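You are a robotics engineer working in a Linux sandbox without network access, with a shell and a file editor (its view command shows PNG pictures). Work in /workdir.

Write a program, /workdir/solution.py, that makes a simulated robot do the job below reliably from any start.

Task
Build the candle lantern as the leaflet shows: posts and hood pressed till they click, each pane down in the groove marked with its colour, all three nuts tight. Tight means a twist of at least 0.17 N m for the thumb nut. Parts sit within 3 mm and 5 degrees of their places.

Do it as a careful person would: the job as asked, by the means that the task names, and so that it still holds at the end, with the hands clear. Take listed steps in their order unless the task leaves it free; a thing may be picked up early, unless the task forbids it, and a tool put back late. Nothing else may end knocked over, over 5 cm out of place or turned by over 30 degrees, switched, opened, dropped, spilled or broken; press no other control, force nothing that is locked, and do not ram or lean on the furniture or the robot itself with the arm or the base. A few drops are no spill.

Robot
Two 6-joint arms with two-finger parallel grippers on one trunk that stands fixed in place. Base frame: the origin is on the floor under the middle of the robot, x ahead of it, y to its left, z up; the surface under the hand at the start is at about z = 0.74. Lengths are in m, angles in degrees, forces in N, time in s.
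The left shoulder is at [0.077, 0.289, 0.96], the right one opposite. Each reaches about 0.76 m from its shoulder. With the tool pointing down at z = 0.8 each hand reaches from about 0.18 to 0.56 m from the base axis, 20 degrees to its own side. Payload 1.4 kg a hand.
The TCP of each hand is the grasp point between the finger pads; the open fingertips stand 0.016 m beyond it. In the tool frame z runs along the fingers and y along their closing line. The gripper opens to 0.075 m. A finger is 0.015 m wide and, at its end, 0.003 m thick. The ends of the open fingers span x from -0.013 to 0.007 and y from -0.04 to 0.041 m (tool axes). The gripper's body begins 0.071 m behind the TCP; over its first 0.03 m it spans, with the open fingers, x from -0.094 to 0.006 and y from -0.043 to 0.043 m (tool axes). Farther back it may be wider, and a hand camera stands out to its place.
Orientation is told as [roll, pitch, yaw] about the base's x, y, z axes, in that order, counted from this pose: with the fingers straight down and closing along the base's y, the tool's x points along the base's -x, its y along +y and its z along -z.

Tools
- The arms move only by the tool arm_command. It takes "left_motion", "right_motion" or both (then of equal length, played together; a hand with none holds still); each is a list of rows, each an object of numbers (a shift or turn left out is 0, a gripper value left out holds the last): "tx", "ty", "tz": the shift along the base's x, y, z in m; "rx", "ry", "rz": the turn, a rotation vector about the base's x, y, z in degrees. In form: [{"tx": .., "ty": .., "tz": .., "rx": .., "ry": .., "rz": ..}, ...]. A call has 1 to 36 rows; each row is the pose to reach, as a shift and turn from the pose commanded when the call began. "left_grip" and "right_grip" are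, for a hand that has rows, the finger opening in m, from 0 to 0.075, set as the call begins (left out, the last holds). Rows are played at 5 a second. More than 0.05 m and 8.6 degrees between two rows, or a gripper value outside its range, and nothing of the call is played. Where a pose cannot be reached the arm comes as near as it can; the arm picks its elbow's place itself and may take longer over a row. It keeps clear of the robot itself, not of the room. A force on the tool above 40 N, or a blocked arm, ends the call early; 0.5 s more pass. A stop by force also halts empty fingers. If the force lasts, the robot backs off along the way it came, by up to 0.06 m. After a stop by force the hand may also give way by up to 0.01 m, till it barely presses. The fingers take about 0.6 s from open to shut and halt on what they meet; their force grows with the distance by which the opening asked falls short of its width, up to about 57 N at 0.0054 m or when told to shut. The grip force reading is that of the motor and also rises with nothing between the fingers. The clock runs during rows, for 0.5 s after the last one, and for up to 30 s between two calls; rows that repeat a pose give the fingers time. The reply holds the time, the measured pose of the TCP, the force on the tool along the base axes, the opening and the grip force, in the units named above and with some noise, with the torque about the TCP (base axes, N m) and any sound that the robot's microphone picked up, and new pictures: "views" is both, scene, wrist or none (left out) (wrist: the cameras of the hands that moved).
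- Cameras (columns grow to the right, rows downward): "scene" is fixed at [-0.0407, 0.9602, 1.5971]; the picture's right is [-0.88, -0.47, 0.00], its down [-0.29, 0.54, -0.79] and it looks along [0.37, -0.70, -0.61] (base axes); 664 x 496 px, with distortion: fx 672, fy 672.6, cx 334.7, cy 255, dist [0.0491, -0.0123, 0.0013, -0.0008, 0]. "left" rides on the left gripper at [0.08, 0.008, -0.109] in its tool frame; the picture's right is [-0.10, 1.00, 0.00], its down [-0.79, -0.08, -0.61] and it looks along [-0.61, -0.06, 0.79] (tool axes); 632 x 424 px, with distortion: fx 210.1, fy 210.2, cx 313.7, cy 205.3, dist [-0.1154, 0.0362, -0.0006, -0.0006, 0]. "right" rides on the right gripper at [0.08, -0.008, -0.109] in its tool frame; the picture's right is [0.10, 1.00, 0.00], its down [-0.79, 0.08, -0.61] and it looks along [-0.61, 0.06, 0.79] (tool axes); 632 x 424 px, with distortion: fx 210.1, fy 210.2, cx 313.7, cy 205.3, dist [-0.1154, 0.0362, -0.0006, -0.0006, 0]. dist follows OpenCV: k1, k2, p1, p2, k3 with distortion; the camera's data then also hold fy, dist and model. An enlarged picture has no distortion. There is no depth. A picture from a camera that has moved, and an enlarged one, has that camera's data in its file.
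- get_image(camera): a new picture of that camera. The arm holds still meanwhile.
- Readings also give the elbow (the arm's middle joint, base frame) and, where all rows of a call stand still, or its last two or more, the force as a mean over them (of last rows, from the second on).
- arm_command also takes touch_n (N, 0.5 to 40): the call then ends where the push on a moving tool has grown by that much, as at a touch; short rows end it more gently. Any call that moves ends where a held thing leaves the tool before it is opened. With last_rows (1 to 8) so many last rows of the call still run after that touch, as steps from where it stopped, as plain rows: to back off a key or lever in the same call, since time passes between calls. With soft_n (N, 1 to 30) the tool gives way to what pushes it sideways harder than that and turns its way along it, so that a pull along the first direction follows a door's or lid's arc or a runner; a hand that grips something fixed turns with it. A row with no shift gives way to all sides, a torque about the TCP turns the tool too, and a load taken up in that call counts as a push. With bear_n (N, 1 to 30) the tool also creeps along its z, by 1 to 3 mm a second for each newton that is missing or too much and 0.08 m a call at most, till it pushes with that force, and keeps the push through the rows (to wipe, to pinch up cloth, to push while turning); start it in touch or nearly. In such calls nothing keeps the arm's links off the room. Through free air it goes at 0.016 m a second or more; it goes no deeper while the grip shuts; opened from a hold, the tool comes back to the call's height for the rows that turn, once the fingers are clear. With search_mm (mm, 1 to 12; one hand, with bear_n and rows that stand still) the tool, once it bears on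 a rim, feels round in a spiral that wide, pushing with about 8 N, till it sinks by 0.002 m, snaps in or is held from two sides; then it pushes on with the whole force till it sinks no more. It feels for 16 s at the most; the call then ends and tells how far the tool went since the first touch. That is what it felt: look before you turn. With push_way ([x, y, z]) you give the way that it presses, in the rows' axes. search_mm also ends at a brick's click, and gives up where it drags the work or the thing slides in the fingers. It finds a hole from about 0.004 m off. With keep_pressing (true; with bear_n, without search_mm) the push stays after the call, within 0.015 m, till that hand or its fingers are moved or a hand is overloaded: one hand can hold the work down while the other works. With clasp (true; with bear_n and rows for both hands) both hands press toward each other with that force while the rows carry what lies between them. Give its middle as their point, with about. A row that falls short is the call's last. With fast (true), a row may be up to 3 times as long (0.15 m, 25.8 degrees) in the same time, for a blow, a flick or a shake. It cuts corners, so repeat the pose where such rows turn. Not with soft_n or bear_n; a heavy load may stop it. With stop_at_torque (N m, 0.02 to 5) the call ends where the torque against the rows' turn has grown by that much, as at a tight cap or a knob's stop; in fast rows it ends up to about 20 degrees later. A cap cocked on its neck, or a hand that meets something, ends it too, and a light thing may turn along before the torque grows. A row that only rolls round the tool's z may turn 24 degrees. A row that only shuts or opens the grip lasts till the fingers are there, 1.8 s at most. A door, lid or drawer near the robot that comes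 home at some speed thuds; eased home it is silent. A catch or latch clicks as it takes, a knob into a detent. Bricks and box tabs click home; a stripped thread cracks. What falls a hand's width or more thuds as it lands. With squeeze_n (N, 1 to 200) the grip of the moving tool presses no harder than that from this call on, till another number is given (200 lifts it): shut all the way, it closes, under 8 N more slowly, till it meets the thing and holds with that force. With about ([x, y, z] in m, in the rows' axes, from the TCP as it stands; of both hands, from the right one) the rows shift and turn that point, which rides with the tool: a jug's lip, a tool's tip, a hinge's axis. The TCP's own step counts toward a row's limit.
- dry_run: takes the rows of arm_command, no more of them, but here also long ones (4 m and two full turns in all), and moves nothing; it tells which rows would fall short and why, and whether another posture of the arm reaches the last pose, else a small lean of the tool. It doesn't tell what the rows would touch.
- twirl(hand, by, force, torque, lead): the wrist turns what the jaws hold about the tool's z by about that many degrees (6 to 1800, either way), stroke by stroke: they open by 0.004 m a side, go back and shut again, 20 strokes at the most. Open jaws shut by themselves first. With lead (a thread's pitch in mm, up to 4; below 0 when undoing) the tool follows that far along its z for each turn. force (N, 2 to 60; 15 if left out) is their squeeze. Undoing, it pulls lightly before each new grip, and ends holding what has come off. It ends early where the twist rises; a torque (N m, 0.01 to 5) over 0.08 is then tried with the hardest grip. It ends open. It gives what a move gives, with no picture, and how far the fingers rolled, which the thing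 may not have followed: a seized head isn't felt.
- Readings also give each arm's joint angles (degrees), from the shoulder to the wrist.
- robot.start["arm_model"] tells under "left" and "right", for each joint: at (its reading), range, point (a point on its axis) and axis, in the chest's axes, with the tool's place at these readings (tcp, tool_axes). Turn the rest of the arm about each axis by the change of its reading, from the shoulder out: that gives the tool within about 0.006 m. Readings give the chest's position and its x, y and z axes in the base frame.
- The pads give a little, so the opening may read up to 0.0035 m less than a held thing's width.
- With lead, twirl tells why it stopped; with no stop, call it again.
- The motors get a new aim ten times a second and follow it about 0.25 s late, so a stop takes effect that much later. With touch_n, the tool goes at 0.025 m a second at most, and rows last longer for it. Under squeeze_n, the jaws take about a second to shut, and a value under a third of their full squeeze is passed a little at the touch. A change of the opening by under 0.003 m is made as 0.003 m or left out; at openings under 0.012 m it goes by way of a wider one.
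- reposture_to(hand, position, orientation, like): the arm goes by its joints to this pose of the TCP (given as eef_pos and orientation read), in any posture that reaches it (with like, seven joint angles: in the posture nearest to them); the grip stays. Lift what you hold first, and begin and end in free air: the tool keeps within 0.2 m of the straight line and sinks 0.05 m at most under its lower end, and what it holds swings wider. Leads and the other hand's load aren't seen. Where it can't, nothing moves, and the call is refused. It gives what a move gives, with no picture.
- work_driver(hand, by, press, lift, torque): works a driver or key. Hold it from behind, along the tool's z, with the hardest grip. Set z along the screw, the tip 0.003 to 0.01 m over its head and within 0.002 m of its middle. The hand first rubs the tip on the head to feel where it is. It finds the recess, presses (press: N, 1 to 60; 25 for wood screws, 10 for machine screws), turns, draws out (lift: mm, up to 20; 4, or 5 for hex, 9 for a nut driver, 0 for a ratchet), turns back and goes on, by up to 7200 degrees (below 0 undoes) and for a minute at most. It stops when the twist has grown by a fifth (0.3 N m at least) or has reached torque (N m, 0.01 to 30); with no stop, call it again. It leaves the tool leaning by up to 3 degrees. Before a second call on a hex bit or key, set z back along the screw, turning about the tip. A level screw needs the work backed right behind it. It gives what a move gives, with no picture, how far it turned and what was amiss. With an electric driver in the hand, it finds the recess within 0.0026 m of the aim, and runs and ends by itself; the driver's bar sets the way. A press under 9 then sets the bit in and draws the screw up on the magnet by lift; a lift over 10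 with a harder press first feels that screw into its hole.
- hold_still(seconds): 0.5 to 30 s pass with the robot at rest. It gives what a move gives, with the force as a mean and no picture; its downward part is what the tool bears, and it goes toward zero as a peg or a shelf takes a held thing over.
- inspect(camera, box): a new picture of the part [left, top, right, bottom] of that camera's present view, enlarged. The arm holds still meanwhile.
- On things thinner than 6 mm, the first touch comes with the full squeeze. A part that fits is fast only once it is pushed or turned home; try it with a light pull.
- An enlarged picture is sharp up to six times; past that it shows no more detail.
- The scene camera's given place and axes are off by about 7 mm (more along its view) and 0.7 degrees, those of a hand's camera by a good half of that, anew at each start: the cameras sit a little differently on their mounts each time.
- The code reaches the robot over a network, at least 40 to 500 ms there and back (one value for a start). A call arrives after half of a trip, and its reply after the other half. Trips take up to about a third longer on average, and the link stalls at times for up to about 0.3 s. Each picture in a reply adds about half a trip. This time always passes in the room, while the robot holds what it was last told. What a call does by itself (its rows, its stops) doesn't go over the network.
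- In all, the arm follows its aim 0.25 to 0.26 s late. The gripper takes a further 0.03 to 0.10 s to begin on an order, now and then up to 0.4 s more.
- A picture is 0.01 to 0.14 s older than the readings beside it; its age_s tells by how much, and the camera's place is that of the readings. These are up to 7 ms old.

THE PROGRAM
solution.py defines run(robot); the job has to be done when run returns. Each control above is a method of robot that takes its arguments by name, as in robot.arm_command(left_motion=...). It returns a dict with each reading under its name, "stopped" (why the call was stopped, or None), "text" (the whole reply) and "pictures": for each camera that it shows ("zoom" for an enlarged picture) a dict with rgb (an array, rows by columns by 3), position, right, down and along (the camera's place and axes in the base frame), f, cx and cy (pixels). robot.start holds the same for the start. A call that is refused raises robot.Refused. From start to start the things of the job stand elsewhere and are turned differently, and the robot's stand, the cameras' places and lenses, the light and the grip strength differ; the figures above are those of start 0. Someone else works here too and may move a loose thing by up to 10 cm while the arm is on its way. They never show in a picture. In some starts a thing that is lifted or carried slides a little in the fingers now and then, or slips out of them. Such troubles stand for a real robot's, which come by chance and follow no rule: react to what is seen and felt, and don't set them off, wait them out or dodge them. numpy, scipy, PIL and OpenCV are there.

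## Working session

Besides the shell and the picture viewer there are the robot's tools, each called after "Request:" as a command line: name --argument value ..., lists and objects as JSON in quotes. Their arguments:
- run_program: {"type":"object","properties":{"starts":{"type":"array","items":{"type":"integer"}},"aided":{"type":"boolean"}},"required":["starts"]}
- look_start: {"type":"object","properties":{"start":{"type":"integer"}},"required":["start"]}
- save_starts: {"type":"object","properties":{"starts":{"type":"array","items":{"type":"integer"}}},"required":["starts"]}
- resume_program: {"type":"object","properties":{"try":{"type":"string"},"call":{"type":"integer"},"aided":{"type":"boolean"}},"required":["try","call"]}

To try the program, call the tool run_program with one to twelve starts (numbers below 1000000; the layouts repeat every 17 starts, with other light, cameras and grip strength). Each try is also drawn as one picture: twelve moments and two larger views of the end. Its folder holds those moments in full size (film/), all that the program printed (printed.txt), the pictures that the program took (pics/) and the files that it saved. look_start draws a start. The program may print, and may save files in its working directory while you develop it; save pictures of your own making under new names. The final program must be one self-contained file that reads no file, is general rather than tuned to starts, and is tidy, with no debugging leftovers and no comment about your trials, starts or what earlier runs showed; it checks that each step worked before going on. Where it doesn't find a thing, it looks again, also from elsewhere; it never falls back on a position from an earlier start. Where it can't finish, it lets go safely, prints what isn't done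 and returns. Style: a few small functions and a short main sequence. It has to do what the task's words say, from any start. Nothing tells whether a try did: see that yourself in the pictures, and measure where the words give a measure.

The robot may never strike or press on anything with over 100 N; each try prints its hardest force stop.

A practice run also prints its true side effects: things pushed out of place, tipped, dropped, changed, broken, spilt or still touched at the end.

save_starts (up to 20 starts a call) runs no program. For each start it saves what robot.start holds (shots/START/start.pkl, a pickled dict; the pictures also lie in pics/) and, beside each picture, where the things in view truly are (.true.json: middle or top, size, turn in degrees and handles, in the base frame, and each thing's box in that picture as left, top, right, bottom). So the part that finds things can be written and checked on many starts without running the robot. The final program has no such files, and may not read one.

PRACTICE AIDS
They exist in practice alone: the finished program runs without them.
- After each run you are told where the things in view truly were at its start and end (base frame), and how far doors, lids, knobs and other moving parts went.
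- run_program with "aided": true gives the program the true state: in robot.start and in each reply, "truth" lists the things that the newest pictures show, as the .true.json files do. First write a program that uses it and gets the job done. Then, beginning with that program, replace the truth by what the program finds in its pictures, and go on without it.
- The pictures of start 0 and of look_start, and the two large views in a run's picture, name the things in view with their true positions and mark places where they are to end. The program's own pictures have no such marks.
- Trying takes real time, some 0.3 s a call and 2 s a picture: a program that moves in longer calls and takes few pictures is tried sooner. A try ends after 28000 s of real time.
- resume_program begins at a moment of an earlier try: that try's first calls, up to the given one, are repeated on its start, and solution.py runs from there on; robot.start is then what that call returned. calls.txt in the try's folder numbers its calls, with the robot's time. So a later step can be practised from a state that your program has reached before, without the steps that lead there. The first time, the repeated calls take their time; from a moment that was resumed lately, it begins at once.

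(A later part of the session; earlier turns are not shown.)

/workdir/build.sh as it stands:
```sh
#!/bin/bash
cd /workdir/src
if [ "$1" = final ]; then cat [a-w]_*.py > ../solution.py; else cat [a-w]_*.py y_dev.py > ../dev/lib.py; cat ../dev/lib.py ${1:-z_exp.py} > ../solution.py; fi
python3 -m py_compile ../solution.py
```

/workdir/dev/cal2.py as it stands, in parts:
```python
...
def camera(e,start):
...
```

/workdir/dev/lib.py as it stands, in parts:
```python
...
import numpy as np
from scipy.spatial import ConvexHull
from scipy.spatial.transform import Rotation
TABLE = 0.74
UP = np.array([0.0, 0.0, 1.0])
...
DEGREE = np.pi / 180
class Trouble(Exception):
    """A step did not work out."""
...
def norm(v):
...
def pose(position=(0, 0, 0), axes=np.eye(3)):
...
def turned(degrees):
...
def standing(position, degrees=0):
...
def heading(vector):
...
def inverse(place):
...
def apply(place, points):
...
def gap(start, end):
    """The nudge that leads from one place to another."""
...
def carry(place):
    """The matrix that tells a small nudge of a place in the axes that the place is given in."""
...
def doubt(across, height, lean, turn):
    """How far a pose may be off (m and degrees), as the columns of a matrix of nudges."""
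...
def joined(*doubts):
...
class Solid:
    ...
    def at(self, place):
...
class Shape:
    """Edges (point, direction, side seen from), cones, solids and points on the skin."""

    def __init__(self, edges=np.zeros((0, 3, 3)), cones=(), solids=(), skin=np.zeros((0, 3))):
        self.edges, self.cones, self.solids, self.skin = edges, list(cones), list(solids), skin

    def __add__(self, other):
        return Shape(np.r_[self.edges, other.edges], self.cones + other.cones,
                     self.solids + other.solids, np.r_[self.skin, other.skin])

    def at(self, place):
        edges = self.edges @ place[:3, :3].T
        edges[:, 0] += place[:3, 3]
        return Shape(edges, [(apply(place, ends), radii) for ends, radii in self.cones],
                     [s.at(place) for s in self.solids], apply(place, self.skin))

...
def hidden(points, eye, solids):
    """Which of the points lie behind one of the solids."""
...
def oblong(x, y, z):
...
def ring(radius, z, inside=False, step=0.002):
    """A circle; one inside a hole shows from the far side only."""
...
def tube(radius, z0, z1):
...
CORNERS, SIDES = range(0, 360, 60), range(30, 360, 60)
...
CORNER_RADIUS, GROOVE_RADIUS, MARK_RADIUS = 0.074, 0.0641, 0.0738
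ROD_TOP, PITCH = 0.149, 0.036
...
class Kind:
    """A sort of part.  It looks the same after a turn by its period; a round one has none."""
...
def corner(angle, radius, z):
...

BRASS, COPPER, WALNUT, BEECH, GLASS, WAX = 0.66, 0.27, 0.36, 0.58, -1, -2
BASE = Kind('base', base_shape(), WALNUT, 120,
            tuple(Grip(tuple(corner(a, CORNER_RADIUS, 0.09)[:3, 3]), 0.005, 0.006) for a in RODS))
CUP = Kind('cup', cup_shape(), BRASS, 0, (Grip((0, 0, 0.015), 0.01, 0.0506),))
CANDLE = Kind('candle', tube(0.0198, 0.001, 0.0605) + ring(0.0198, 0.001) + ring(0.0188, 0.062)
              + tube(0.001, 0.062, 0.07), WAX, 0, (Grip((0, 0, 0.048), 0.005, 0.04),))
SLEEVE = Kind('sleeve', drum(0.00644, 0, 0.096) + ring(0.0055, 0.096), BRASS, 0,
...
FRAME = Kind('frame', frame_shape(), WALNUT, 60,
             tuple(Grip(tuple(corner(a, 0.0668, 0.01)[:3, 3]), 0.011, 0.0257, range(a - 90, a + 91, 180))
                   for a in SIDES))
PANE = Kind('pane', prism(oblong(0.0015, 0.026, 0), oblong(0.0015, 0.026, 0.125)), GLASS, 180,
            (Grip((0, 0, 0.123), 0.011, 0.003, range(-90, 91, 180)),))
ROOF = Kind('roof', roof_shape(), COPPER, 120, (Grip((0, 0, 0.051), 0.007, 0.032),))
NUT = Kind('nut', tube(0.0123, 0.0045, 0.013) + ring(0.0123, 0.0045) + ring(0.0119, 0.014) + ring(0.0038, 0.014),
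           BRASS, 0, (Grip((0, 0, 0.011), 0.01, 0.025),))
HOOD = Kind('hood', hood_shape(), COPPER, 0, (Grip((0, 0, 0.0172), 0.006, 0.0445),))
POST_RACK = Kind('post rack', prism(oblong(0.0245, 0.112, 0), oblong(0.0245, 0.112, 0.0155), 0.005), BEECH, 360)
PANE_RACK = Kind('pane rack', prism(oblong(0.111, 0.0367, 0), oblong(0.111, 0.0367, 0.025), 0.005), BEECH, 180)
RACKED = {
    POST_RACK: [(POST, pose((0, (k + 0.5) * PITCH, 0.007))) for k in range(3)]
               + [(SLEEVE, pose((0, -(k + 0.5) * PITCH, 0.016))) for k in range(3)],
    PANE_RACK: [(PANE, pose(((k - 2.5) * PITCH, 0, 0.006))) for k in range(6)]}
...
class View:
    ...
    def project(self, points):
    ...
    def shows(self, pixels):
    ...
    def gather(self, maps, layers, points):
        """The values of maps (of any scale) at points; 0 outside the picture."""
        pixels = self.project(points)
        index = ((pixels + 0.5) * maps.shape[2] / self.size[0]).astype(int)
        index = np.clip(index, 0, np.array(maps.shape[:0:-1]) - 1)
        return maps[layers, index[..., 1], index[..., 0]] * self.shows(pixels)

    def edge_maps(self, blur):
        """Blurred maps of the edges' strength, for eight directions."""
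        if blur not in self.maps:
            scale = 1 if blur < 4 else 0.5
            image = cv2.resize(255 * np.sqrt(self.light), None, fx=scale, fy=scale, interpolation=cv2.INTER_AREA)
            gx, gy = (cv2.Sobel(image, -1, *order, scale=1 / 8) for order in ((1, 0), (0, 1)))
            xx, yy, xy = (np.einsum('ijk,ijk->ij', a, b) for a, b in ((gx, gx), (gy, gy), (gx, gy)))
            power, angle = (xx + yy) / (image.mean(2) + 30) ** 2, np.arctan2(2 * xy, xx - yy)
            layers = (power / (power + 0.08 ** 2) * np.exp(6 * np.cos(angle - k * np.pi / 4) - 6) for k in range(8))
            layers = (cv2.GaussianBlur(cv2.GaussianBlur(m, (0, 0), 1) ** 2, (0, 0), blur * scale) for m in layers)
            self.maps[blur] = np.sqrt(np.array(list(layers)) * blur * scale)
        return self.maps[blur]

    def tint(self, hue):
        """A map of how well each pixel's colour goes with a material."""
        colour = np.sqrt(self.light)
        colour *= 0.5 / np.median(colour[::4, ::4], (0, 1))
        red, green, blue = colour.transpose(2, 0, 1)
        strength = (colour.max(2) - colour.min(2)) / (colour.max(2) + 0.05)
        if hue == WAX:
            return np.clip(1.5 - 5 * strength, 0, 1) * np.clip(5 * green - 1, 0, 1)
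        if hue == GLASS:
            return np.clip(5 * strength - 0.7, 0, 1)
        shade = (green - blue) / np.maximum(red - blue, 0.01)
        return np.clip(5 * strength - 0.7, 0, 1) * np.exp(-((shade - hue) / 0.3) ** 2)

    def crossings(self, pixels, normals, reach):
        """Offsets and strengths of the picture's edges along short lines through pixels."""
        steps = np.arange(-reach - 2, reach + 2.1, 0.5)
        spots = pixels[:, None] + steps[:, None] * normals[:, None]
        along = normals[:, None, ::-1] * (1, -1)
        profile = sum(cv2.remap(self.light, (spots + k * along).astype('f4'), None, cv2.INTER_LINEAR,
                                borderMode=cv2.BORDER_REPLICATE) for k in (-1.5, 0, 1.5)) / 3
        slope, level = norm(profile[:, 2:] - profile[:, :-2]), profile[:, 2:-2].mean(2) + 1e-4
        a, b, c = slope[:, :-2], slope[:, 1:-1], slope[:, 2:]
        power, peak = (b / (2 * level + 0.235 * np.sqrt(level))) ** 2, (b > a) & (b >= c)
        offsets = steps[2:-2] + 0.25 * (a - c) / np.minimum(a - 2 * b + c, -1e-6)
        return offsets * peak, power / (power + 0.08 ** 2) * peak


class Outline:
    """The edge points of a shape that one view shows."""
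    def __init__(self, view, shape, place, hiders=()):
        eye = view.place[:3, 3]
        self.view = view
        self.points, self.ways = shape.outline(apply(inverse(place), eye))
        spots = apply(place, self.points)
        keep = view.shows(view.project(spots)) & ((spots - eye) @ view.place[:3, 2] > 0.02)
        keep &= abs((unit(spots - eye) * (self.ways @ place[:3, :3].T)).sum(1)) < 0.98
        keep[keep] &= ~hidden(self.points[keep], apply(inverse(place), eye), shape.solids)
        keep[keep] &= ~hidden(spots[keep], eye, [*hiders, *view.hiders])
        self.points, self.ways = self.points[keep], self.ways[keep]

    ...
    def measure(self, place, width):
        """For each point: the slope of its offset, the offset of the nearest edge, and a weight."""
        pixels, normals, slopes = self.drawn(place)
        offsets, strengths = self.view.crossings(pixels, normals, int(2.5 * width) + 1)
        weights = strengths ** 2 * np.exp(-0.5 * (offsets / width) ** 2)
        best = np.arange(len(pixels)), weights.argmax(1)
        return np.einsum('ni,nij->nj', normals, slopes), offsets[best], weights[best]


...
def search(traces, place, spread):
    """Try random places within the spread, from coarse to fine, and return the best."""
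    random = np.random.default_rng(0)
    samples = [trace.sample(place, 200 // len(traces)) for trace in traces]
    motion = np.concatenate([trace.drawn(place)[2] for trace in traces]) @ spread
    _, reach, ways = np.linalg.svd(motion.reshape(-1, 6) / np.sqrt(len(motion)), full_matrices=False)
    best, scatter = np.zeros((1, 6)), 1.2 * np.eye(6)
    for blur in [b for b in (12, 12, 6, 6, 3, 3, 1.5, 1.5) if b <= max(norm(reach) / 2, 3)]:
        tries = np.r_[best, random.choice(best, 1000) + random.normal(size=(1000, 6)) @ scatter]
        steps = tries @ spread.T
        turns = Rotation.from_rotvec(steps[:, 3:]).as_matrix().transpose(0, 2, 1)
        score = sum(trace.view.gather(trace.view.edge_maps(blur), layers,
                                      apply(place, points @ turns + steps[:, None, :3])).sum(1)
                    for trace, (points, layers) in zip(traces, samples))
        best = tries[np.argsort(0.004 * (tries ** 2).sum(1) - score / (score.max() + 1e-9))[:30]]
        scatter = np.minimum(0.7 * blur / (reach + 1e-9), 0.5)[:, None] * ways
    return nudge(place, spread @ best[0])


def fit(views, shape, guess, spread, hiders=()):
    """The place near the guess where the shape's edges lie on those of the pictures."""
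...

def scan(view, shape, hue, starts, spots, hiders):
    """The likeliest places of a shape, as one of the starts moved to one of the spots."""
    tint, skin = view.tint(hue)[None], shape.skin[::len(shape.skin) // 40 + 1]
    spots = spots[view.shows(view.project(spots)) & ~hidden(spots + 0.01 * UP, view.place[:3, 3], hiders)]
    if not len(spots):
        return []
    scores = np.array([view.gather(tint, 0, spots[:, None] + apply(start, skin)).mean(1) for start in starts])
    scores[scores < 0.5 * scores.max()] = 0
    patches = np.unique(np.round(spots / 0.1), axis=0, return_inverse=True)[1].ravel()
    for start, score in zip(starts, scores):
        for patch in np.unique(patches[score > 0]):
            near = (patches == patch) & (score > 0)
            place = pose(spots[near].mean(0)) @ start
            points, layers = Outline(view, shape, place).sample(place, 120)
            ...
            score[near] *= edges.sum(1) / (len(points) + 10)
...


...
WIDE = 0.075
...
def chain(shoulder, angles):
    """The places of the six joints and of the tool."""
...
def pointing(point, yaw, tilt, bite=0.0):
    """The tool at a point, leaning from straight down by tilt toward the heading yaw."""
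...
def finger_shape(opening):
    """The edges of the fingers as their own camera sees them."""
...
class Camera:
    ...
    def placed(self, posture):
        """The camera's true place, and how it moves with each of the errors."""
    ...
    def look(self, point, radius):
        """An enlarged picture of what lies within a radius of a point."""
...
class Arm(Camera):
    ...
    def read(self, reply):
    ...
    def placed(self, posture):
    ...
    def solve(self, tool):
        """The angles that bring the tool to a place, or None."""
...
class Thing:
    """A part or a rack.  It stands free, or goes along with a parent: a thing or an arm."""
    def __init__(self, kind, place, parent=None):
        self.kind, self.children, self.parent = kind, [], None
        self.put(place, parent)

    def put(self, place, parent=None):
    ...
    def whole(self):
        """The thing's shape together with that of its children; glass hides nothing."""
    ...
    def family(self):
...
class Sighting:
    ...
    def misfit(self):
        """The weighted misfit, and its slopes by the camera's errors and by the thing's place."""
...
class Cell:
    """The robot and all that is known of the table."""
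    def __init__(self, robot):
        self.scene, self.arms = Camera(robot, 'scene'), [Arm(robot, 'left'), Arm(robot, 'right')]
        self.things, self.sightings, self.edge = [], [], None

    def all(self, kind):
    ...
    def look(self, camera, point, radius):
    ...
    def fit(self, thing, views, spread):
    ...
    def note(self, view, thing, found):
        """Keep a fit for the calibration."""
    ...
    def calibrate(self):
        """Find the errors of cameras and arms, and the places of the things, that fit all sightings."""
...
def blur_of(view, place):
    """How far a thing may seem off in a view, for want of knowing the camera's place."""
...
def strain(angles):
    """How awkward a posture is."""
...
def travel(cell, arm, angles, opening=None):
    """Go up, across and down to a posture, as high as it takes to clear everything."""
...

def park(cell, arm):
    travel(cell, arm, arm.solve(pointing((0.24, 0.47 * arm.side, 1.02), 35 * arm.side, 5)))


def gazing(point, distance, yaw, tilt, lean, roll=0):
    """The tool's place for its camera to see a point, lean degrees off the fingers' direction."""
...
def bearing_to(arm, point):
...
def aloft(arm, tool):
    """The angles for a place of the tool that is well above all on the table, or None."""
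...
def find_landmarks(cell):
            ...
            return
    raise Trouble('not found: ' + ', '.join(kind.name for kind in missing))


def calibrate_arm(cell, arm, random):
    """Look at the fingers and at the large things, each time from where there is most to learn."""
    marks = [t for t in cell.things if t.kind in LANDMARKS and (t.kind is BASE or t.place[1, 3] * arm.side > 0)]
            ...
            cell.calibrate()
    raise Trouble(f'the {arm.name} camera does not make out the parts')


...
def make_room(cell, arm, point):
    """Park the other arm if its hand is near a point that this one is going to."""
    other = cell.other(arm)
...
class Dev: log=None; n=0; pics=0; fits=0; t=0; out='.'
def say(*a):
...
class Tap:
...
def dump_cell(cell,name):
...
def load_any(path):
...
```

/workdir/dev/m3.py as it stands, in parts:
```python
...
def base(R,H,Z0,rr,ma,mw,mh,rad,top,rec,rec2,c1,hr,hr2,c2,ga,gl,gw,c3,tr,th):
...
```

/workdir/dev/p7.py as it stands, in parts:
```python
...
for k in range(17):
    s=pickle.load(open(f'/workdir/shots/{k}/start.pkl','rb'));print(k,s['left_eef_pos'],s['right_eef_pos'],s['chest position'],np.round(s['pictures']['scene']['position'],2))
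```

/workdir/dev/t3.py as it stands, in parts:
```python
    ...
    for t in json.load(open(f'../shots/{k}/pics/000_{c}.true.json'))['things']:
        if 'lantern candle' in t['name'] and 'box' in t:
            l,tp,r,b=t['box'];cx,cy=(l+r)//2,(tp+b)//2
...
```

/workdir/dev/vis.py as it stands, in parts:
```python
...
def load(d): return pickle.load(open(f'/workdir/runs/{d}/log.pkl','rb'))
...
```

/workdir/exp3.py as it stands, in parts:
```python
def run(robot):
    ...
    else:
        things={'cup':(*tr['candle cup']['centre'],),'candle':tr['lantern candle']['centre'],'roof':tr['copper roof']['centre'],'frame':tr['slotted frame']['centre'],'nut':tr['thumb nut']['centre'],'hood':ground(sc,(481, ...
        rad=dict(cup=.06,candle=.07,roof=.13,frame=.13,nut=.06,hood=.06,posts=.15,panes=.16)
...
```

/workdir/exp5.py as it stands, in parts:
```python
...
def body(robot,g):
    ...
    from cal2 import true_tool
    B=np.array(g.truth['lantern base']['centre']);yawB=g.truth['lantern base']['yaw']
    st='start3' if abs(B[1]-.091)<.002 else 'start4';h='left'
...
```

View /workdir/tmp/a.png

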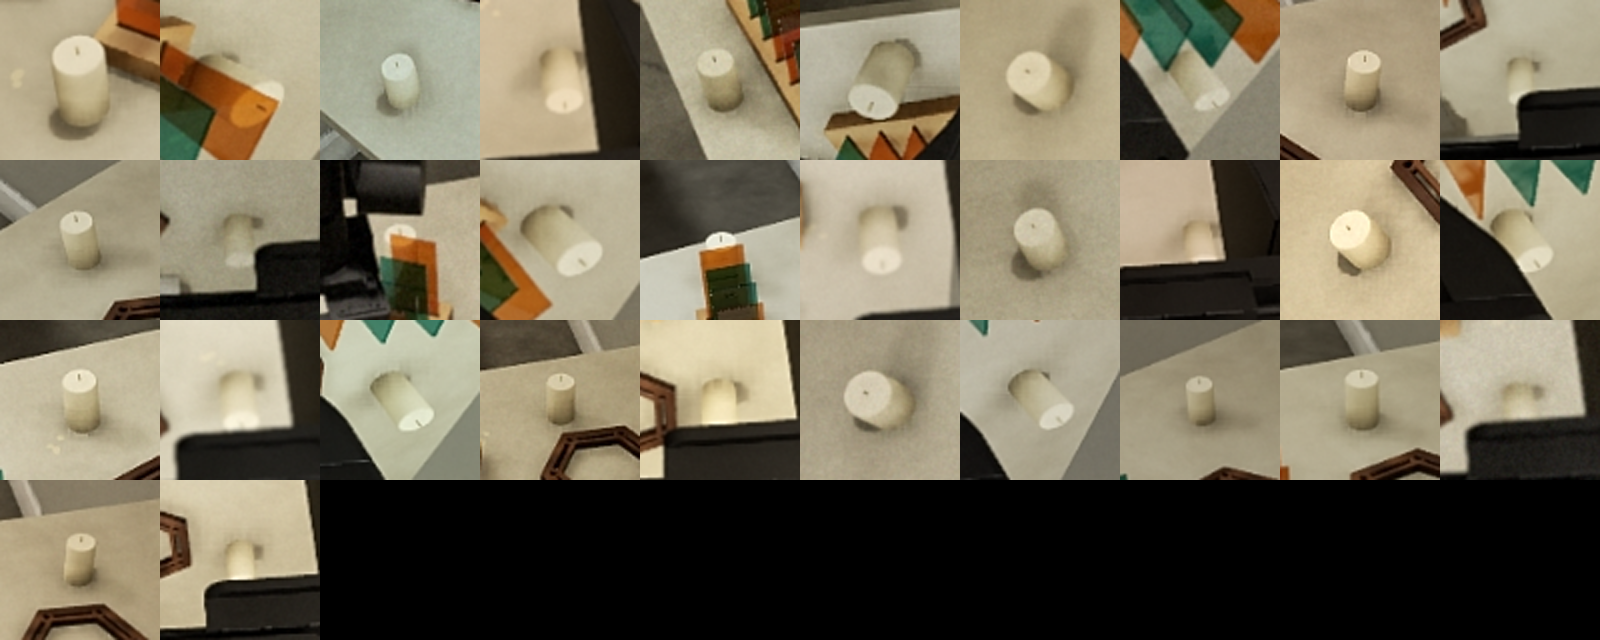

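```bash
cd /workdir; python3 - <<'E'
import re
def sub(path,a,b,n=1):
    s=open(path).read()
    assert a in s,(path,a)
    open(path,'w').write(s.replace(a,b) if n==0 else s.replace(a,b,n))
B='src/b_shapes.py';C='src/c_vision.py'
sub(B,'''    """Edges (point, direction, side seen from), cones, solids and points on the skin."""

    def __init__(self, edges=np.zeros((0, 3, 3)), cones=(), solids=(), skin=np.zeros((0, 3))):
        self.edges, self.cones, self.solids, self.skin = edges, list(cones), list(solids), skin
''','''    """Edges (point, direction, side seen from), cones, solids, points on the skin, and the edges' contrast."""

    def __init__(self, edges=np.zeros((0, 3, 3)), cones=(), solids=(), skin=np.zeros((0, 3)), contrast=0.08):
        self.edges, self.cones, self.solids, self.skin = edges, list(cones), list(solids), skin
        self.contrast = contrast
''')
sub(B,"self.solids + other.solids, np.r_[self.skin, other.skin])","self.solids + other.solids, np.r_[self.skin, other.skin], self.contrast)")
sub(B,"[s.at(place) for s in self.solids], apply(place, self.skin))","[s.at(place) for s in self.solids], apply(place, self.skin), self.contrast)")
sub(B,"""CANDLE = Kind('candle', tube(0.0198, 0.001, 0.0605) + ring(0.0198, 0.001) + ring(0.0188, 0.062)
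              + tube(0.001, 0.062, 0.07), WAX""","""CANDLE = Kind('candle', Shape(contrast=0.035) + tube(0.0198, 0.001, 0.0605) + ring(0.0198, 0.001)
              + ring(0.0188, 0.062) + tube(0.001, 0.062, 0.07), WAX""")
sub(C,'''    def edge_maps(self, blur):
        """Blurred maps of the edges' strength, for eight directions."""
        if blur not in self.maps:''','''    def edge_maps(self, blur, contrast):
        """Blurred maps of the edges' strength, for eight directions."""
        if (blur, contrast) not in self.maps:''')
sub(C,"layers = (power / (power + 0.08 ** 2) * np.exp(6 * np.cos(angle - k * np.pi / 4) - 6) for k in range(8))","strength = power / (power + contrast ** 2)\n            layers = (strength * np.exp(6 * np.cos(angle - np.float32(k * np.pi / 4)) - 6) for k in range(8))")
sub(C,"""            self.maps[blur] = np.sqrt(np.array(list(layers)) * blur * scale)
        return self.maps[blur]""","""            self.maps[blur, contrast] = np.sqrt(np.array(list(layers)) * blur * scale).astype('f2')
        return self.maps[blur, contrast]""")
sub(C,"        return maps[layers, index[..., 1], index[..., 0]] * self.shows(pixels)","        return np.where(self.shows(pixels), maps[layers, index[..., 1], index[..., 0]], 0).astype('f4')")
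sub(C,"""            return np.clip(1.5 - 5 * strength, 0, 1) * np.clip(5 * green - 1, 0, 1)
""","""            small = cv2.resize(np.uint8(200 * np.minimum(green, 1.2)), None, fx=1 / 8, fy=1 / 8)
            around = cv2.resize(cv2.medianBlur(small, 15), green.shape[::-1]) / 200
            return np.clip(2 - 5 * strength, 0, 1) * np.clip(7 * green / (around + 0.01) - 6.9, 0, 1)
""")
sub(C,"def crossings(self, pixels, normals, reach):","def crossings(self, pixels, normals, reach, contrast):")
sub(C,"power / (power + 0.08 ** 2) * peak","power / (power + contrast ** 2) * peak")
sub(C,"        self.view = view\n","        self.view, self.contrast = view, shape.contrast\n")
sub(C,"int(2.5 * width) + 1)","int(2.5 * width) + 1, self.contrast)")
sub(C,"trace.view.edge_maps(blur), layers","trace.view.edge_maps(blur, trace.contrast), layers")
s=open(C).read();i=s.index('def scan(')
s=s[:i]+'''def likeness(view, shape, hue, starts, spots):
    """How well colours and edges go with a shape, for each of the starts moved to each of the spots."""
    tint, skin = view.tint(hue)[None], shape.skin[::len(shape.skin) // 30 + 1]
    scores = np.array([view.gather(tint, 0, spots[:, None] + apply(start, skin)).mean(1) for start in starts])
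    scores[scores < 0.3] = 0
    patches = np.round(spots[:, :2] / 0.1) @ (1, 100)
    for start, score in zip(starts, scores):
        for patch in np.unique(patches[score > 0]):
            near = (patches == patch) & (score > 0)
            place = pose(spots[near].mean(0)) @ start
            points, layers = Outline(view, shape, place).sample(place, 100)
            edges = view.gather(view.edge_maps(3, shape.contrast), layers, spots[near, None] + apply(start, points))
            score[near] *= edges.sum(1) / (len(points) + 10)
    return scores


def scan(views, shape, hue, starts, spots, hiders):
    """The likeliest places of a shape, as one of the starts moved to one of the spots."""
    scores, counts = np.zeros((len(starts), len(spots))), np.full(len(spots), 0.5)
    for view in views:
        shown = view.shows(view.project(spots))
        shown[shown] = ~hidden(spots[shown] + 0.015 * UP, view.place[:3, 3], hiders + view.hiders)
        if shown.any():
            scores[:, shown] += likeness(view, shape, hue, starts, spots[shown])
            counts += shown
    scores, places = scores / counts, []
    while len(places) < 5 and scores.max(initial=0) > 0.01:
        k, spot = np.unravel_index(scores.argmax(), scores.shape)
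        places.append(pose(spots[spot]) @ starts[k])
        scores[:, norm(spots - spots[spot]) < 0.022] = 0
    return places


'''
open(C,'w').write(s)
E
cat > src/f_survey.py <<'E'
# ---------------------------------------------------------------- finding things

LANDMARKS = (BASE, ROOF, FRAME, POST_RACK, PANE_RACK)
LOOSE = (CUP, HOOD, NUT, NUT, NUT, CANDLE)
SEEN, SURE = 0.3, 0.42


def table_spots(point, radius, step):
    x, y = np.mgrid[0.24:0.84:step, -0.6:0.6:step]
    spots = np.c_[x.ravel(), y.ravel(), np.full(x.size, TABLE)]
    return spots[norm((spots - point)[:, :2]) < radius]


def clearance(points, obstacles):
    """How far each point lies from the nearest obstacle, seen from above."""
    return cKDTree(obstacles[:, :2]).query(points[:, :2])[0]


def new_thing(kind, place):
    thing = Thing(kind, place)
    for part, local in RACKED.get(kind, ()):
        Thing(part, place @ local, thing)
    return thing


def upright(place):
    return standing(place[:3, 3], heading(place[:3, 0]))


def candidates(cell, views, thing, point=0, radius=2):
    """Fits of a thing that may stand at any free spot near a point, the best first."""
    kind, shape, hiders = thing.kind, thing.whole(), cell.hiders(thing.family())
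    spots = table_spots(point, radius, 0.008 if kind in LANDMARKS else 0.004)
    obstacles = cell.obstacles(thing.family())
    spots = spots[clearance(spots, obstacles[obstacles[:, 2] < TABLE + 0.06]) > 0.01]
    starts = [turned(a) for a in range(0, kind.period, 12)] or [pose()]
    fits = [fit(views, shape, guess, joined(doubt(0.005, 0.002, 0.3, 7), 0.3 * blur_of(views[0], guess)), hiders)
            for guess in scan(views, shape, kind.hue, starts, spots, hiders)]
    return sorted(fits, key=lambda found: -found.quality)


def scene_views(cell):
    for arm in cell.arms:
        park(cell, arm)
    return [cell.look(cell.scene, np.array([0.53, y, TABLE]), 0.3) for y in (0.3, 0, -0.3)]


def hand_views(cell):
    """Wide pictures of the table from the hands, one place after the other."""
    for x, y, tilt in ((0.48, 0.3, 10), (0.7, 0.35, 35), (0.42, 0.1, 5), (0.64, 0.08, 30)):
        for arm in cell.arms:
            point = np.array([x, y * arm.side, TABLE])
            yield view_from_above(cell, arm, point, 0.24, tilt)


def view_from_above(cell, arm, point, radius, tilt=10):
    for tilt, distance in itertools.product(range(tilt, 70, 5), (0.42, 0.47, 0.37)):
        angles = aloft(arm, gazing(point, distance, bearing_to(arm, point), tilt, 12))
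        if angles is not None and strain(angles) < 2:
            make_room(cell, arm, point)
            travel(cell, arm, angles)
            break
    return cell.look(arm, point, radius)


def find_landmarks(cell):
    missing = list(LANDMARKS)
    for views in itertools.chain([scene_views(cell)], ([view] for view in hand_views(cell))):
        things = [new_thing(kind, pose()) for kind in missing]
        finds = [(found, thing) for thing in things for found in candidates(cell, views, thing)]
        for found, thing in sorted(finds, key=lambda find: -find[0].quality):
            free = clearance(apply(found.place, thing.kind.shape.skin), cell.obstacles()).min() > 0.003
            if found.quality > SURE and thing.kind in missing and free:
                thing.put(upright(found.place))
                cell.things += thing.family()
                missing.remove(thing.kind)
        if not missing:
            return
    raise Trouble('not found: ' + ', '.join(kind.name for kind in missing))


def note_scene(cell):
    """Let the fixed camera see the large things."""
    for thing in cell.things:
        if thing.kind in LANDMARKS:
            view = cell.look(cell.scene, thing.middle, thing.radius + 0.02)
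            found = cell.fit(thing, [view], joined(blur_of(view, thing.place), doubt(0.004, 0.001, 0.1, 1.5)))
            if found.quality > SURE:
                cell.note(view, thing, found)
                cell.calibrate()


def calibrate_arm(cell, arm, random):
    """Look at the fingers and at the large things, each time from where there is most to learn."""
    marks = [t for t in cell.things if t.kind in LANDMARKS and (t.kind is BASE or t.place[1, 3] * arm.side > 0)]
    choices = []
    for thing, point in [(t, t.middle) for t in marks] * 150:
        sample = random.uniform((0.22, -80, 0, 5, -35), (0.36, 80, 55, 22, 35))
        angles = aloft(arm, gazing(point, sample[0], bearing_to(arm, point) + sample[1], *sample[2:]))
        if angles is not None and strain(angles) < 2:
            slopes = carry(inverse(thing.place)) @ arm.placed((angles, np.zeros(6)))[1]
            choices.append((thing, angles, np.linalg.solve(doubt(0.0005, 0.0005, 0.15, 0.15), slopes)))

    def worth(choice):
        thing, angles, slopes = choice
        news, known = slopes @ arm.spread, sum(s.thing is thing and s.camera is arm for s in cell.sightings)
        return (np.linalg.slogdet(np.eye(6) + news @ news.T)[1] - 0.5 * abs(angles - arm.angles).max()
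                - known * (0.5 if thing.kind is BASE else 1.5))

    for count in range(22):
        done = [s for s in cell.sightings if s.camera is arm]
        if len(done) >= 15:
            return
        choice = max((c for c in choices if count > 2 or c[0].kind is BASE), key=worth)
        choices = [c for c in choices if c is not choice]
        thing, angles, _ = choice
        travel(cell, arm, angles, WIDE)
        if sum(s.thing is None for s in done) < 2:
            view = arm.look(arm.place[:3, 3], 0.045)
            tool = arm.places(*view.posture)[-1]
            found = fit([view], finger_shape(arm.opening), tool, doubt(0.004, 0.005, 0.4, 0.4))
            if found.quality > SEEN:
                cell.note(view, None, found)
        view = cell.look(arm, thing.middle, thing.radius + (0.04 if count < 2 else 0.01))
        found = cell.fit(thing, [view], joined(blur_of(view, thing.place), doubt(0.004, 0.001, 0.1, 1.5)))
        if found.quality > SEEN:
            cell.note(view, thing, found)
            cell.calibrate()
    raise Trouble(f'the {arm.name} camera does not make out the parts')


def close_views(cell, thing):
    """Pictures of a thing from near by, the most promising first."""
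    point, radius, choices = thing.middle, thing.radius, []
    hiders, skin = cell.hiders(thing.family()), apply(thing.place, thing.kind.shape.skin[::7])
    for arm, yaw, tilt, distance in itertools.product(cell.arms, (0, -35, 35), (5, 20, 35, 50), (0.27, 0.33, 0.4)):
        tool = gazing(point, distance, bearing_to(arm, point) + yaw, tilt, 12)
        angles = None if arm.children else aloft(arm, tool)
        if angles is not None:
            blocked = hidden(skin, (tool @ arm.mount)[:3, 3], hiders).mean()
            choices.append((5 * blocked + 10 * distance + 0.3 * strain(angles) - point[1] * arm.side, arm, angles))
    for _, arm, angles in sorted(choices, key=lambda choice: choice[0])[:12:3]:
        make_room(cell, arm, point)
        travel(cell, arm, angles, WIDE)
        yield cell.look(arm, point, radius + 0.01)


def make_room(cell, arm, point):
    """Park the other arm if its hand is near a point that this one is going to."""
    other = cell.other(arm)
    if norm((other.place[:3, 3] - point)[:2]) < 0.3 or other.place[1, 3] * other.side < 0.15:
        park(cell, other)


def settle_turn(cell, thing):
    """Tell a thing's turn from the one half a period on, which looks nearly the same."""
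    shape, hiders, lead = thing.whole(), cell.hiders(thing.family()), 0
    half = turned(thing.kind.period / 2)
    for view in close_views(cell, thing):
        place = cell.fit(thing, [view], joined(blur_of(view, thing.place), doubt(0.002, 0.001, 0.1, 1))).place
        lead += np.subtract(*[Outline(view, shape, p, hiders).measure(p, 1)[2].mean() for p in (place, place @ half)])
        if abs(lead) > 0.015:
            break
    if lead < 0:
        thing.put(thing.place @ half)


def redness(view, points, hiders):
    """Above 0 where most of the points that show are orange, below 0 where they are teal."""
    points = points[view.shows(view.project(points)) & ~hidden(points, view.place[:3, 3], hiders + view.hiders)]
    red, green = (view.gather(view.light.transpose(2, 0, 1), k, points) for k in (0, 1))
    return np.clip(3 * (red - green) / (red + green + 1e-3), -1, 1).sum() / (len(points) + 3)


def read_colours(cell, thing, patches):
    """Whether each patch (its points, and the solids that spoil its look) is orange."""
    votes = np.zeros(len(patches))
    for view in close_views(cell, thing):
        found = cell.fit(thing, [view], joined(blur_of(view, thing.place), doubt(0.002, 0.001, 0.1, 1)))
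        shift, eye = found.place @ inverse(thing.place), view.place[:3, 3]
        for k, (points, others) in enumerate(patches):
            points = apply(shift, points)
            votes[k] += redness(view, points[~hidden(2 * points - eye, eye, others)], cell.hiders(thing.family()))
        if abs(votes).min() > 0.4:
            return votes > 0
    raise Trouble(f'the colours on the {thing.kind.name} are unclear')


def sort_colours(cell):
    (base,), (rack,), panes = cell.all(BASE), cell.all(PANE_RACK), cell.all(PANE)
    mark = np.r_[oblong(0.002, 0.012, 0.016), oblong(0.002, 0.007, 0.016), oblong(0.002, 0.002, 0.016)]
    marks = read_colours(cell, base, [(apply(base.place @ corner(a, MARK_RADIUS, 0), mark), []) for a in SIDES])
    cell.marks = dict(zip(SIDES, marks))
    face = np.array([(0, y, z) for y in np.linspace(-0.023, 0.023, 9) for z in np.linspace(0.04, 0.122, 14)])
    patches = [(apply(pane.place, face), [PANE.shape.solids[0].at(p.place) for p in panes if p is not pane])
               for pane in panes]
    for pane, orange in zip(panes, read_colours(cell, rack, patches)):
        pane.orange = orange
    if sum(marks) != sum(pane.orange for pane in panes):
        raise Trouble('the panes do not match the marks')


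def find_edge(cell, views):
    """The table's front edge is where its bright top begins."""
    x, y = np.mgrid[0.15:0.45:0.002, -0.4:0.4:0.02]
    points, rises = np.stack([x, y, np.full(x.shape, TABLE)], -1), 0
    for view in views:
        light = view.gather(view.light.transpose(2, 0, 1), 1, points)
        rise = (light[4:] - light[:-4]) / (light[4:] + light[:-4] + 0.02)
        rises += np.where(np.minimum(light[4:], light[:-4]) > 0, np.clip(rise, -0.5, 0.5), 0).sum(1)
    cell.edge = x[2 + rises.argmax(), 0]


def find_loose(cell):
    missing, views, more = list(LOOSE), scene_views(cell), hand_views(cell)
    for count in (4, 2, 2):
        views += itertools.islice(more, count)
        for kind in dict.fromkeys(missing):
            for found in candidates(cell, views, Thing(kind, pose())):
                free = clearance(apply(found.place, kind.shape.skin), cell.obstacles()).min() > 0.001
                if kind in missing and free and found.quality > SURE:
                    cell.things.append(Thing(kind, upright(found.place)))
                    missing.remove(kind)
        if not missing:
            return find_edge(cell, views)
    raise Trouble('not found: ' + ', '.join(kind.name for kind in missing))


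def survey(cell):
    random = np.random.default_rng(0)
    find_landmarks(cell)
    note_scene(cell)
    for arm in cell.arms:
        calibrate_arm(cell, arm, random)
        park(cell, arm)
    for kind in (BASE, ROOF, POST_RACK):
        settle_turn(cell, *cell.all(kind))
    sort_colours(cell)
    find_loose(cell)


E
sed -i 's/from scipy.spatial import ConvexHull/from scipy.spatial import ConvexHull, cKDTree/' src/a_geometry.py
python3 - <<'E'
def sub(path,a,b,n=1):
    s=open(path).read()
    assert a in s,(path,a)
    open(path,'w').write(s.replace(a,b,n))
P='/workdir/src/e_cell.py'
sub(P,"self.things, self.sightings, self.edge = [], [], None","self.things, self.sightings, self.edge, self.marks = [], [], None, {}")
sub(P,"self.kind, self.children, self.parent = kind, [], None","self.kind, self.children, self.parent, self.orange = kind, [], None, None")
sub(P,"""def park(cell, arm):
    travel(cell, arm, arm.solve(pointing((0.24, 0.47 * arm.side, 1.02), 35 * arm.side, 5)))""","""def park(cell, arm):
    tool = pointing((0.24, 0.47 * arm.side, 1.02), 35 * arm.side, 5)
    if norm(gap(arm.place, tool)[:3]) > 0.04:
        travel(cell, arm, arm.solve(tool))""")
E
cat > src/z_exp.py <<'E'
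def run(robot):
    robot=Tap(robot);cell=None
    try:
        cell=Cell(robot);survey(cell)
    except Exception:
        say(traceback.format_exc());print(traceback.format_exc()[-300:])
    for s in cell.sightings: say(s.camera.name,s.thing.kind.name if s.thing else 'fingers',s.misfit()[0].round(1))
    for a in cell.arms: say(a.name,'\n',(a.errors[:30].reshape(5,6)/DEGREE).round(2),'\n',(a.errors[30:]*1e3).round(1),a.friction/DEGREE,a.droop/DEGREE)
    for t in cell.things:
        if not t.parent: say(t.kind.name,t.place[:3,3],round(heading(t.place[:3,0]),1))
    say('edge',cell.edge,cell.marks,[p.orange for p in cell.all(PANE)])
    dump_cell(cell,'survey')
E
./build.sh; cd dev; cat > t2.py <<'E'
from lib import *
import vis,lib
Dev.out='/workdir/tmp'
cell,views=load_any(sys.argv[1]+'/views.pkl')
lib.scene_views=lambda c:views[:2];lib.hand_views=lambda c:iter(views[2:])
t0=time.time();find_landmarks(cell);print(time.time()-t0)
for kind in LOOSE[:3]+LOOSE[-1:]:
    t0=time.time();print(kind.name,[(f.place[:2,3].round(3).tolist(),round(float(f.quality),2)) for f in candidates(cell,views[:2],Thing(kind,pose()))],time.time()-t0)
find_edge(cell,views[:2]);print(cell.edge)
for t in cell.things:
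    if not t.parent: print(t.kind.name,t.place[:3,3],round(heading(t.place[:3,0]),1))
E
python3 t2.py ../runs/010_start13; grep -c fit ../tmp/log.txt; head -25 ../tmp/log.txt | cut -c1-90
```

```text
12.770334959030151
cup [([0.63, -0.306], 0.59), ([0.632, -0.308], 0.59), ([0.491, -0.252], 0.4), ([0.497, -0.229], 0.17), ([0.501, -0.158], 0.04)] 0.8633944988250732
hood [([0.471, -0.378], 0.75), ([0.828, 0.138], 0.5), ([0.832, -0.066], 0.43), ([0.834, -0.155], 0.32), ([0.835, -0.158], 0.29)] 0.6309511661529541
nut [([0.403, -0.089], 0.62), ([0.828, -0.053], 0.55), ([0.47, -0.37], 0.44), ([0.623, -0.32], 0.3), ([0.641, -0.299], 0.23)] 0.676095724105835
candle [([0.644, 0.502], 0.75), ([0.82, 0.18], 0.47), ([0.823, -0.101], 0.34), ([0.589, -0.01], 0.28), ([0.281, 0.036], 0.15)] 1.1679050922393799
0.358
roof [ 0.6853 -0.1513  0.74  ] 93.0
frame [0.6703 0.2907 0.74  ] -3.3
pane rack [0.4381 0.2833 0.74  ] 97.5
post rack [ 0.4904 -0.1564  0.74  ] 179.2
base [0.6316 0.0554 0.74  ] 4.7
50
[c0 0s cpu2]   fit#1 candidates base scene+scene q=0.17 at [ 0.6837 -0.1293  0.7395] d [ 3
[c0 0s cpu3]   fit#2 candidates base scene+scene q=0.16 at [ 0.6838 -0.1291  0.7397] d [-1
[c0 0s cpu3]   fit#3 candidates base scene+scene q=0.15 at [ 0.7024 -0.1594  0.7419] d [6.
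[c0 0s cpu3]   fit#4 candidates base scene+scene q=0.21 at [ 0.6838 -0.1501  0.7416] d [27
[c0 0s cpu4]   fit#5 candidates base scene+scene q=0.15 at [ 0.7027 -0.1401  0.7385] d [-9
[c0 0s cpu5]   fit#6 candidates roof scene+scene q=0.69 at [ 0.685  -0.151   0.7399] d [-3
[c0 0s cpu5]   fit#7 candidates roof scene+scene q=0.75 at [ 0.6847 -0.1507  0.7406] d [ 1
[c0 0s cpu5]   fit#8 candidates roof scene+scene q=0.69 at [ 0.6846 -0.1506  0.7409] d [  
[c0 0s cpu6]   fit#9 candidates roof scene+scene q=0.69 at [ 0.6849 -0.151   0.7399] d [-2
[c0 0s cpu6]   fit#10 candidates roof scene+scene q=0.75 at [ 0.6853 -0.1513  0.739 ] d [-
[c0 0s cpu7]   fit#11 candidates frame scene+scene q=0.27 at [ 0.6845 -0.1508  0.7429] d [
[c0 0s cpu7]   fit#12 candidates frame scene+scene q=0.69 at [0.6703 0.2907 0.7341] d [ 6.
[c0 0s cpu7]   fit#13 candidates frame scene+scene q=0.27 at [ 0.6847 -0.151   0.7423] d [
[c0 0s cpu7]   fit#14 candidates frame scene+scene q=0.27 at [ 0.6843 -0.1506  0.7435] d [
[c0 0s cpu8]   fit#15 candidates frame scene+scene q=0.27 at [ 0.6845 -0.1508  0.7429] d [
[c0 0s cpu11]   fit#16 candidates post rack scene+scene q=0.55 at [ 0.4904 -0.1564  0.7408
[c0 0s cpu11]   fit#17 candidates post rack scene+scene q=0.51 at [ 0.4899 -0.1922  0.7414
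[c0 0s cpu12]   fit#18 candidates post rack scene+scene q=0.46 at [ 0.4906 -0.1201  0.7415
[c0 0s cpu12]   fit#19 candidates post rack scene+scene q=0.46 at [ 0.4895 -0.2284  0.7411
[c0 0s cpu12]   fit#20 candidates post rack scene+scene q=0.39 at [ 0.4896 -0.2646  0.7409
[c0 0s cpu13]   fit#21 candidates pane rack scene+scene q=0.45 at [0.4334 0.3184 0.7375] d
[c0 0s cpu13]   fit#22 candidates pane rack scene+scene q=0.28 at [ 0.4688 -0.1507  0.7324
[c0 0s cpu14]   fit#23 candidates pane rack scene+scene q=0.16 at [ 0.4873 -0.1503  0.7378
[c0 0s cpu14]   fit#24 candidates pane rack scene+scene q=0.58 at [0.4381 0.2833 0.737 ] d
[c0 0s cpu14]   fit#25 candidates pane rack scene+scene q=0.26 at [ 0.4684 -0.1865  0.7339
```

```bash
cd /workdir; python3 - <<'E'
def sub(path,a,b,n=1):
    s=open(path).read()
    assert a in s,(path,a)
    open(path,'w').write(s.replace(a,b,n))
C='src/c_vision.py';B='src/b_shapes.py'
sub(C,"""        if hue == GLASS:
            return np.clip(5 * strength - 0.7, 0, 1)
""","""        if hue == WALNUT:
            return np.clip(4.5 - 10 * red, 0, 1) * np.clip(12 * (red - blue) / (red + 0.05), 0, 1)
        if hue == GLASS:
            return np.clip(5 * strength - 0.7, 0, 1)
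""")
sub(B,"BRASS, COPPER, WALNUT, BEECH, GLASS, WAX = 0.66, 0.27, 0.36, 0.58, -1, -2","BRASS, COPPER, BEECH, WALNUT, GLASS, WAX = 0.66, 0.27, 0.58, -1, -2, -3")
sub(C,"scores[:, norm(spots - spots[spot]) < 0.022] = 0","scores[:, norm(spots - spots[spot]) < max(0.02, 0.4 * np.ptp(shape.skin, axis=0)[:2].min())] = 0")
sub(C,"while len(places) < 5 and scores.max(initial=0) > 0.01:","least = 0.3 * scores.max(initial=0.03)\n    while len(places) < 5 and scores.max(initial=0) > least:")
E
./build.sh; cd dev; cat > t1.py <<'E'
from lib import *
import lib,vis,time,json
class R:
    def __init__(s,k): s.start=pickle.load(open(f'/workdir/shots/{k}/start.pkl','rb'))
    def reposture_to(s,**k): return s.start
    def inspect(s,camera,box):
        p=s.start['pictures'][camera];K=np.array([[p['f'],0,p['cx']],[0,p['f'],p['cy']],[0,0,1]])
        return dict(pictures=dict(zoom={**p,'rgb':cv2.undistort(p['rgb'],K,np.array(p['dist']))}))
Dev.out='/workdir/tmp';lib.fit=lib._fit
names={'base':'lantern base','roof':'copper roof','frame':'slotted frame','cup':'candle cup','candle':'lantern candle'}
for k in map(int,sys.argv[1:]):
    cell=Cell(R(k));view=cell.look(cell.scene,np.array([.5,0,.74]),1);out=[]
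    T={t['name']:np.array(t['centre']) for t in json.load(open(f'/workdir/shots/{k}/pics/000_scene.true.json'))['things']}
    for kind in LANDMARKS+(CUP,CANDLE):
        thing=new_thing(kind,pose());c=candidates(cell,[view],thing)
        tr=T.get(names.get(kind.name));
        out.append(f'{kind.name[:6]} '+' '.join(f"{f.quality*100:.0f}"+('*' if tr is not None and norm((f.place[:3,3]-tr)[:2])<.03 else '') for f in c[:3]))
    print(k,' | '.join(out))
E
(python3 t1.py 0 1 2 3 4 5 6 7 8 & python3 t1.py 9 10 11 12 13 14 15 16; wait)
```

```text
9 base 35 21 13 | roof 71* | frame 75* 29 12 | post r 71 69 67 | pane r 53 53 48 | cup 72* 38 33 | candle 69* 52 41
10 base 73* 48 | roof 73* 56 49 | frame 74* 57 | post r 62 62 61 | pane r 55 55 39 | cup 59* 35 34 | candle 54 48 45
11 base 68* 28 22 | roof 67* 39 24 | frame 53* 53 24 | post r 56 51 47 | pane r 65 27 24 | cup 41 36 35 | candle 39 36 35
12 base 57* 33 15 | roof 69* 51 41 | frame 60* 57 | post r 39 38 37 | pane r 55 54 39 | cup 64* 51 50 | candle 32 31 30
13 base 44* 42 21 | roof 63* | frame 61* 44 27 | post r 48 47 45 | pane r 48 34 28 | cup 53* 25 24 | candle 70* 31 29
14 base 54* 42* 33 | roof 66* 52 43 | frame 61* 55 10 | post r 52 51 48 | pane r 64 64 64 | cup 45* 44 41 | candle 47 46 42
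15 base 71* 37 13 | roof 67* 57 46 | frame 67* 51 8 | post r 64 62 55 | pane r 61 37 35 | cup 53* 39 37 | candle 70 34 31
16 base 54* 40 29 | roof 68* 47 42 | frame 61* 55 | post r 58 57 49 | pane r 74 67 64 | cup 58* 40 34 | candle 55 37 37
0 base 65* 29 27 | roof 62* 47 45 | frame 68* 47 28 | post r 55 53 35 | pane r 58 38 34 | cup 56* 55* 54 | candle 69 61 61
1 base 32 22 20 | roof 58 55 | frame 26 23 | post r 60 43 42 | pane r 44 44 34 | cup 71 44 43 | candle 61 60 58
2 base 59* 44 25 | roof 66* 54 42 | frame 68* 54 23 | post r 59 58 58 | pane r 67 66 35 | cup 53* 38 38 | candle 67* 37 37
3 base 64* 38 21 | roof 68* 32 | frame 62* 48 26 | post r 45 45 45 | pane r 50 44 41 | cup 28 27 23 | candle 46 27 24
4 base 63* 47 24 | roof 73* 44 44 | frame 72* 58 | post r 66 66 58 | pane r 73 65 64 | cup 59* 36 36 | candle 41 40 39
5 base 60* 44 9 | roof 73* 48 44 | frame 70* 56 | post r 66 56 55 | pane r 65 65 64 | cup 44* 37 33 | candle 69* 47 46
6 base 57* 29 25 | roof 73* 53 44 | frame 61* 51 23 | post r 59 59 50 | pane r 65 39 32 | cup 45 39 39 | candle 40 38 36
7 base 61* 41 12 | roof 66* 51 49 | frame 67* 58 10 | post r 53 47 33 | pane r 51 51 41 | cup 51* 39 35 | candle 45 44 41
8 base 67* 26 13 | roof 56* 40 39 | frame 67* 52 19 | post r 59 58 58 | pane r 38 38 18 | cup 32 29 29 | candle 57 48 37
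```

```bash
cd /workdir; python3 - <<'E'
def sub(path,a,b,n=1):
    s=open(path).read()
    assert a in s,(path,a)
    open(path,'w').write(s.replace(a,b,n))
F='src/f_survey.py'
s=open(F).read();i=s.index('def settle_turn');j=s.index('def redness')
s=s[:i]+'''def settle(cell, thing, changes):
    """Tell a thing's place from those that these changes give, which look nearly the same."""
    shape, hiders, scores = thing.whole(), cell.hiders(thing.family()), 0
    for view in close_views(cell, thing):
        place = cell.fit(thing, [view], joined(blur_of(view, thing.place), doubt(0.002, 0.001, 0.1, 1))).place
        scores += np.array([Outline(view, shape, p, hiders).measure(p, 1)[2].mean() for p in place @ changes])
        if np.ptp(np.sort(scores)[-2:]) > 0.015:
            break
    thing.put(thing.place @ changes[scores.argmax()])


'''+s[j:]
open(F,'w').write(s)
sub(F,'''    for kind in (BASE, ROOF, POST_RACK):
        settle_turn(cell, *cell.all(kind))
''','''    for kind in (BASE, ROOF):
        settle(cell, *cell.all(kind), [pose(), turned(60)])
    settle(cell, *cell.all(PANE_RACK), [pose((k * PITCH, 0, 0)) for k in (-1, 0, 1)])
    settle(cell, *cell.all(POST_RACK), [pose((0, k * PITCH, 0)) @ turned(a) for k in (-1, 0, 1) for a in (0, 180)])
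''')
sub(F,"key=lambda find: -find[0].quality):","key=lambda find: 0.1 * (find[1].kind is FRAME) - find[0].quality):")
sub('src/f_survey.py',"        if np.ptp(np.sort(scores)[-2:]) > 0.015:","        say('settle',scores)  #DEV\n        if np.ptp(np.sort(scores)[-2:]) > 0.015:")
sub('src/f_survey.py',"        if abs(votes).min() > 0.4:","        say('votes',votes)  #DEV\n        if abs(votes).min() > 0.4:")
E
cat > build.sh <<'E'
#!/bin/bash
cd /workdir/src
if [ "$1" = final ]; then cat [a-w]_*.py | grep -v '#DEV' > ../solution.py; else cat [a-w]_*.py y_dev.py > ../dev/lib.py; cat ../dev/lib.py ${1:-z_exp.py} > ../solution.py; fi
python3 -m py_compile ../solution.py
E
./build.sh
```

```text
(no output)
```

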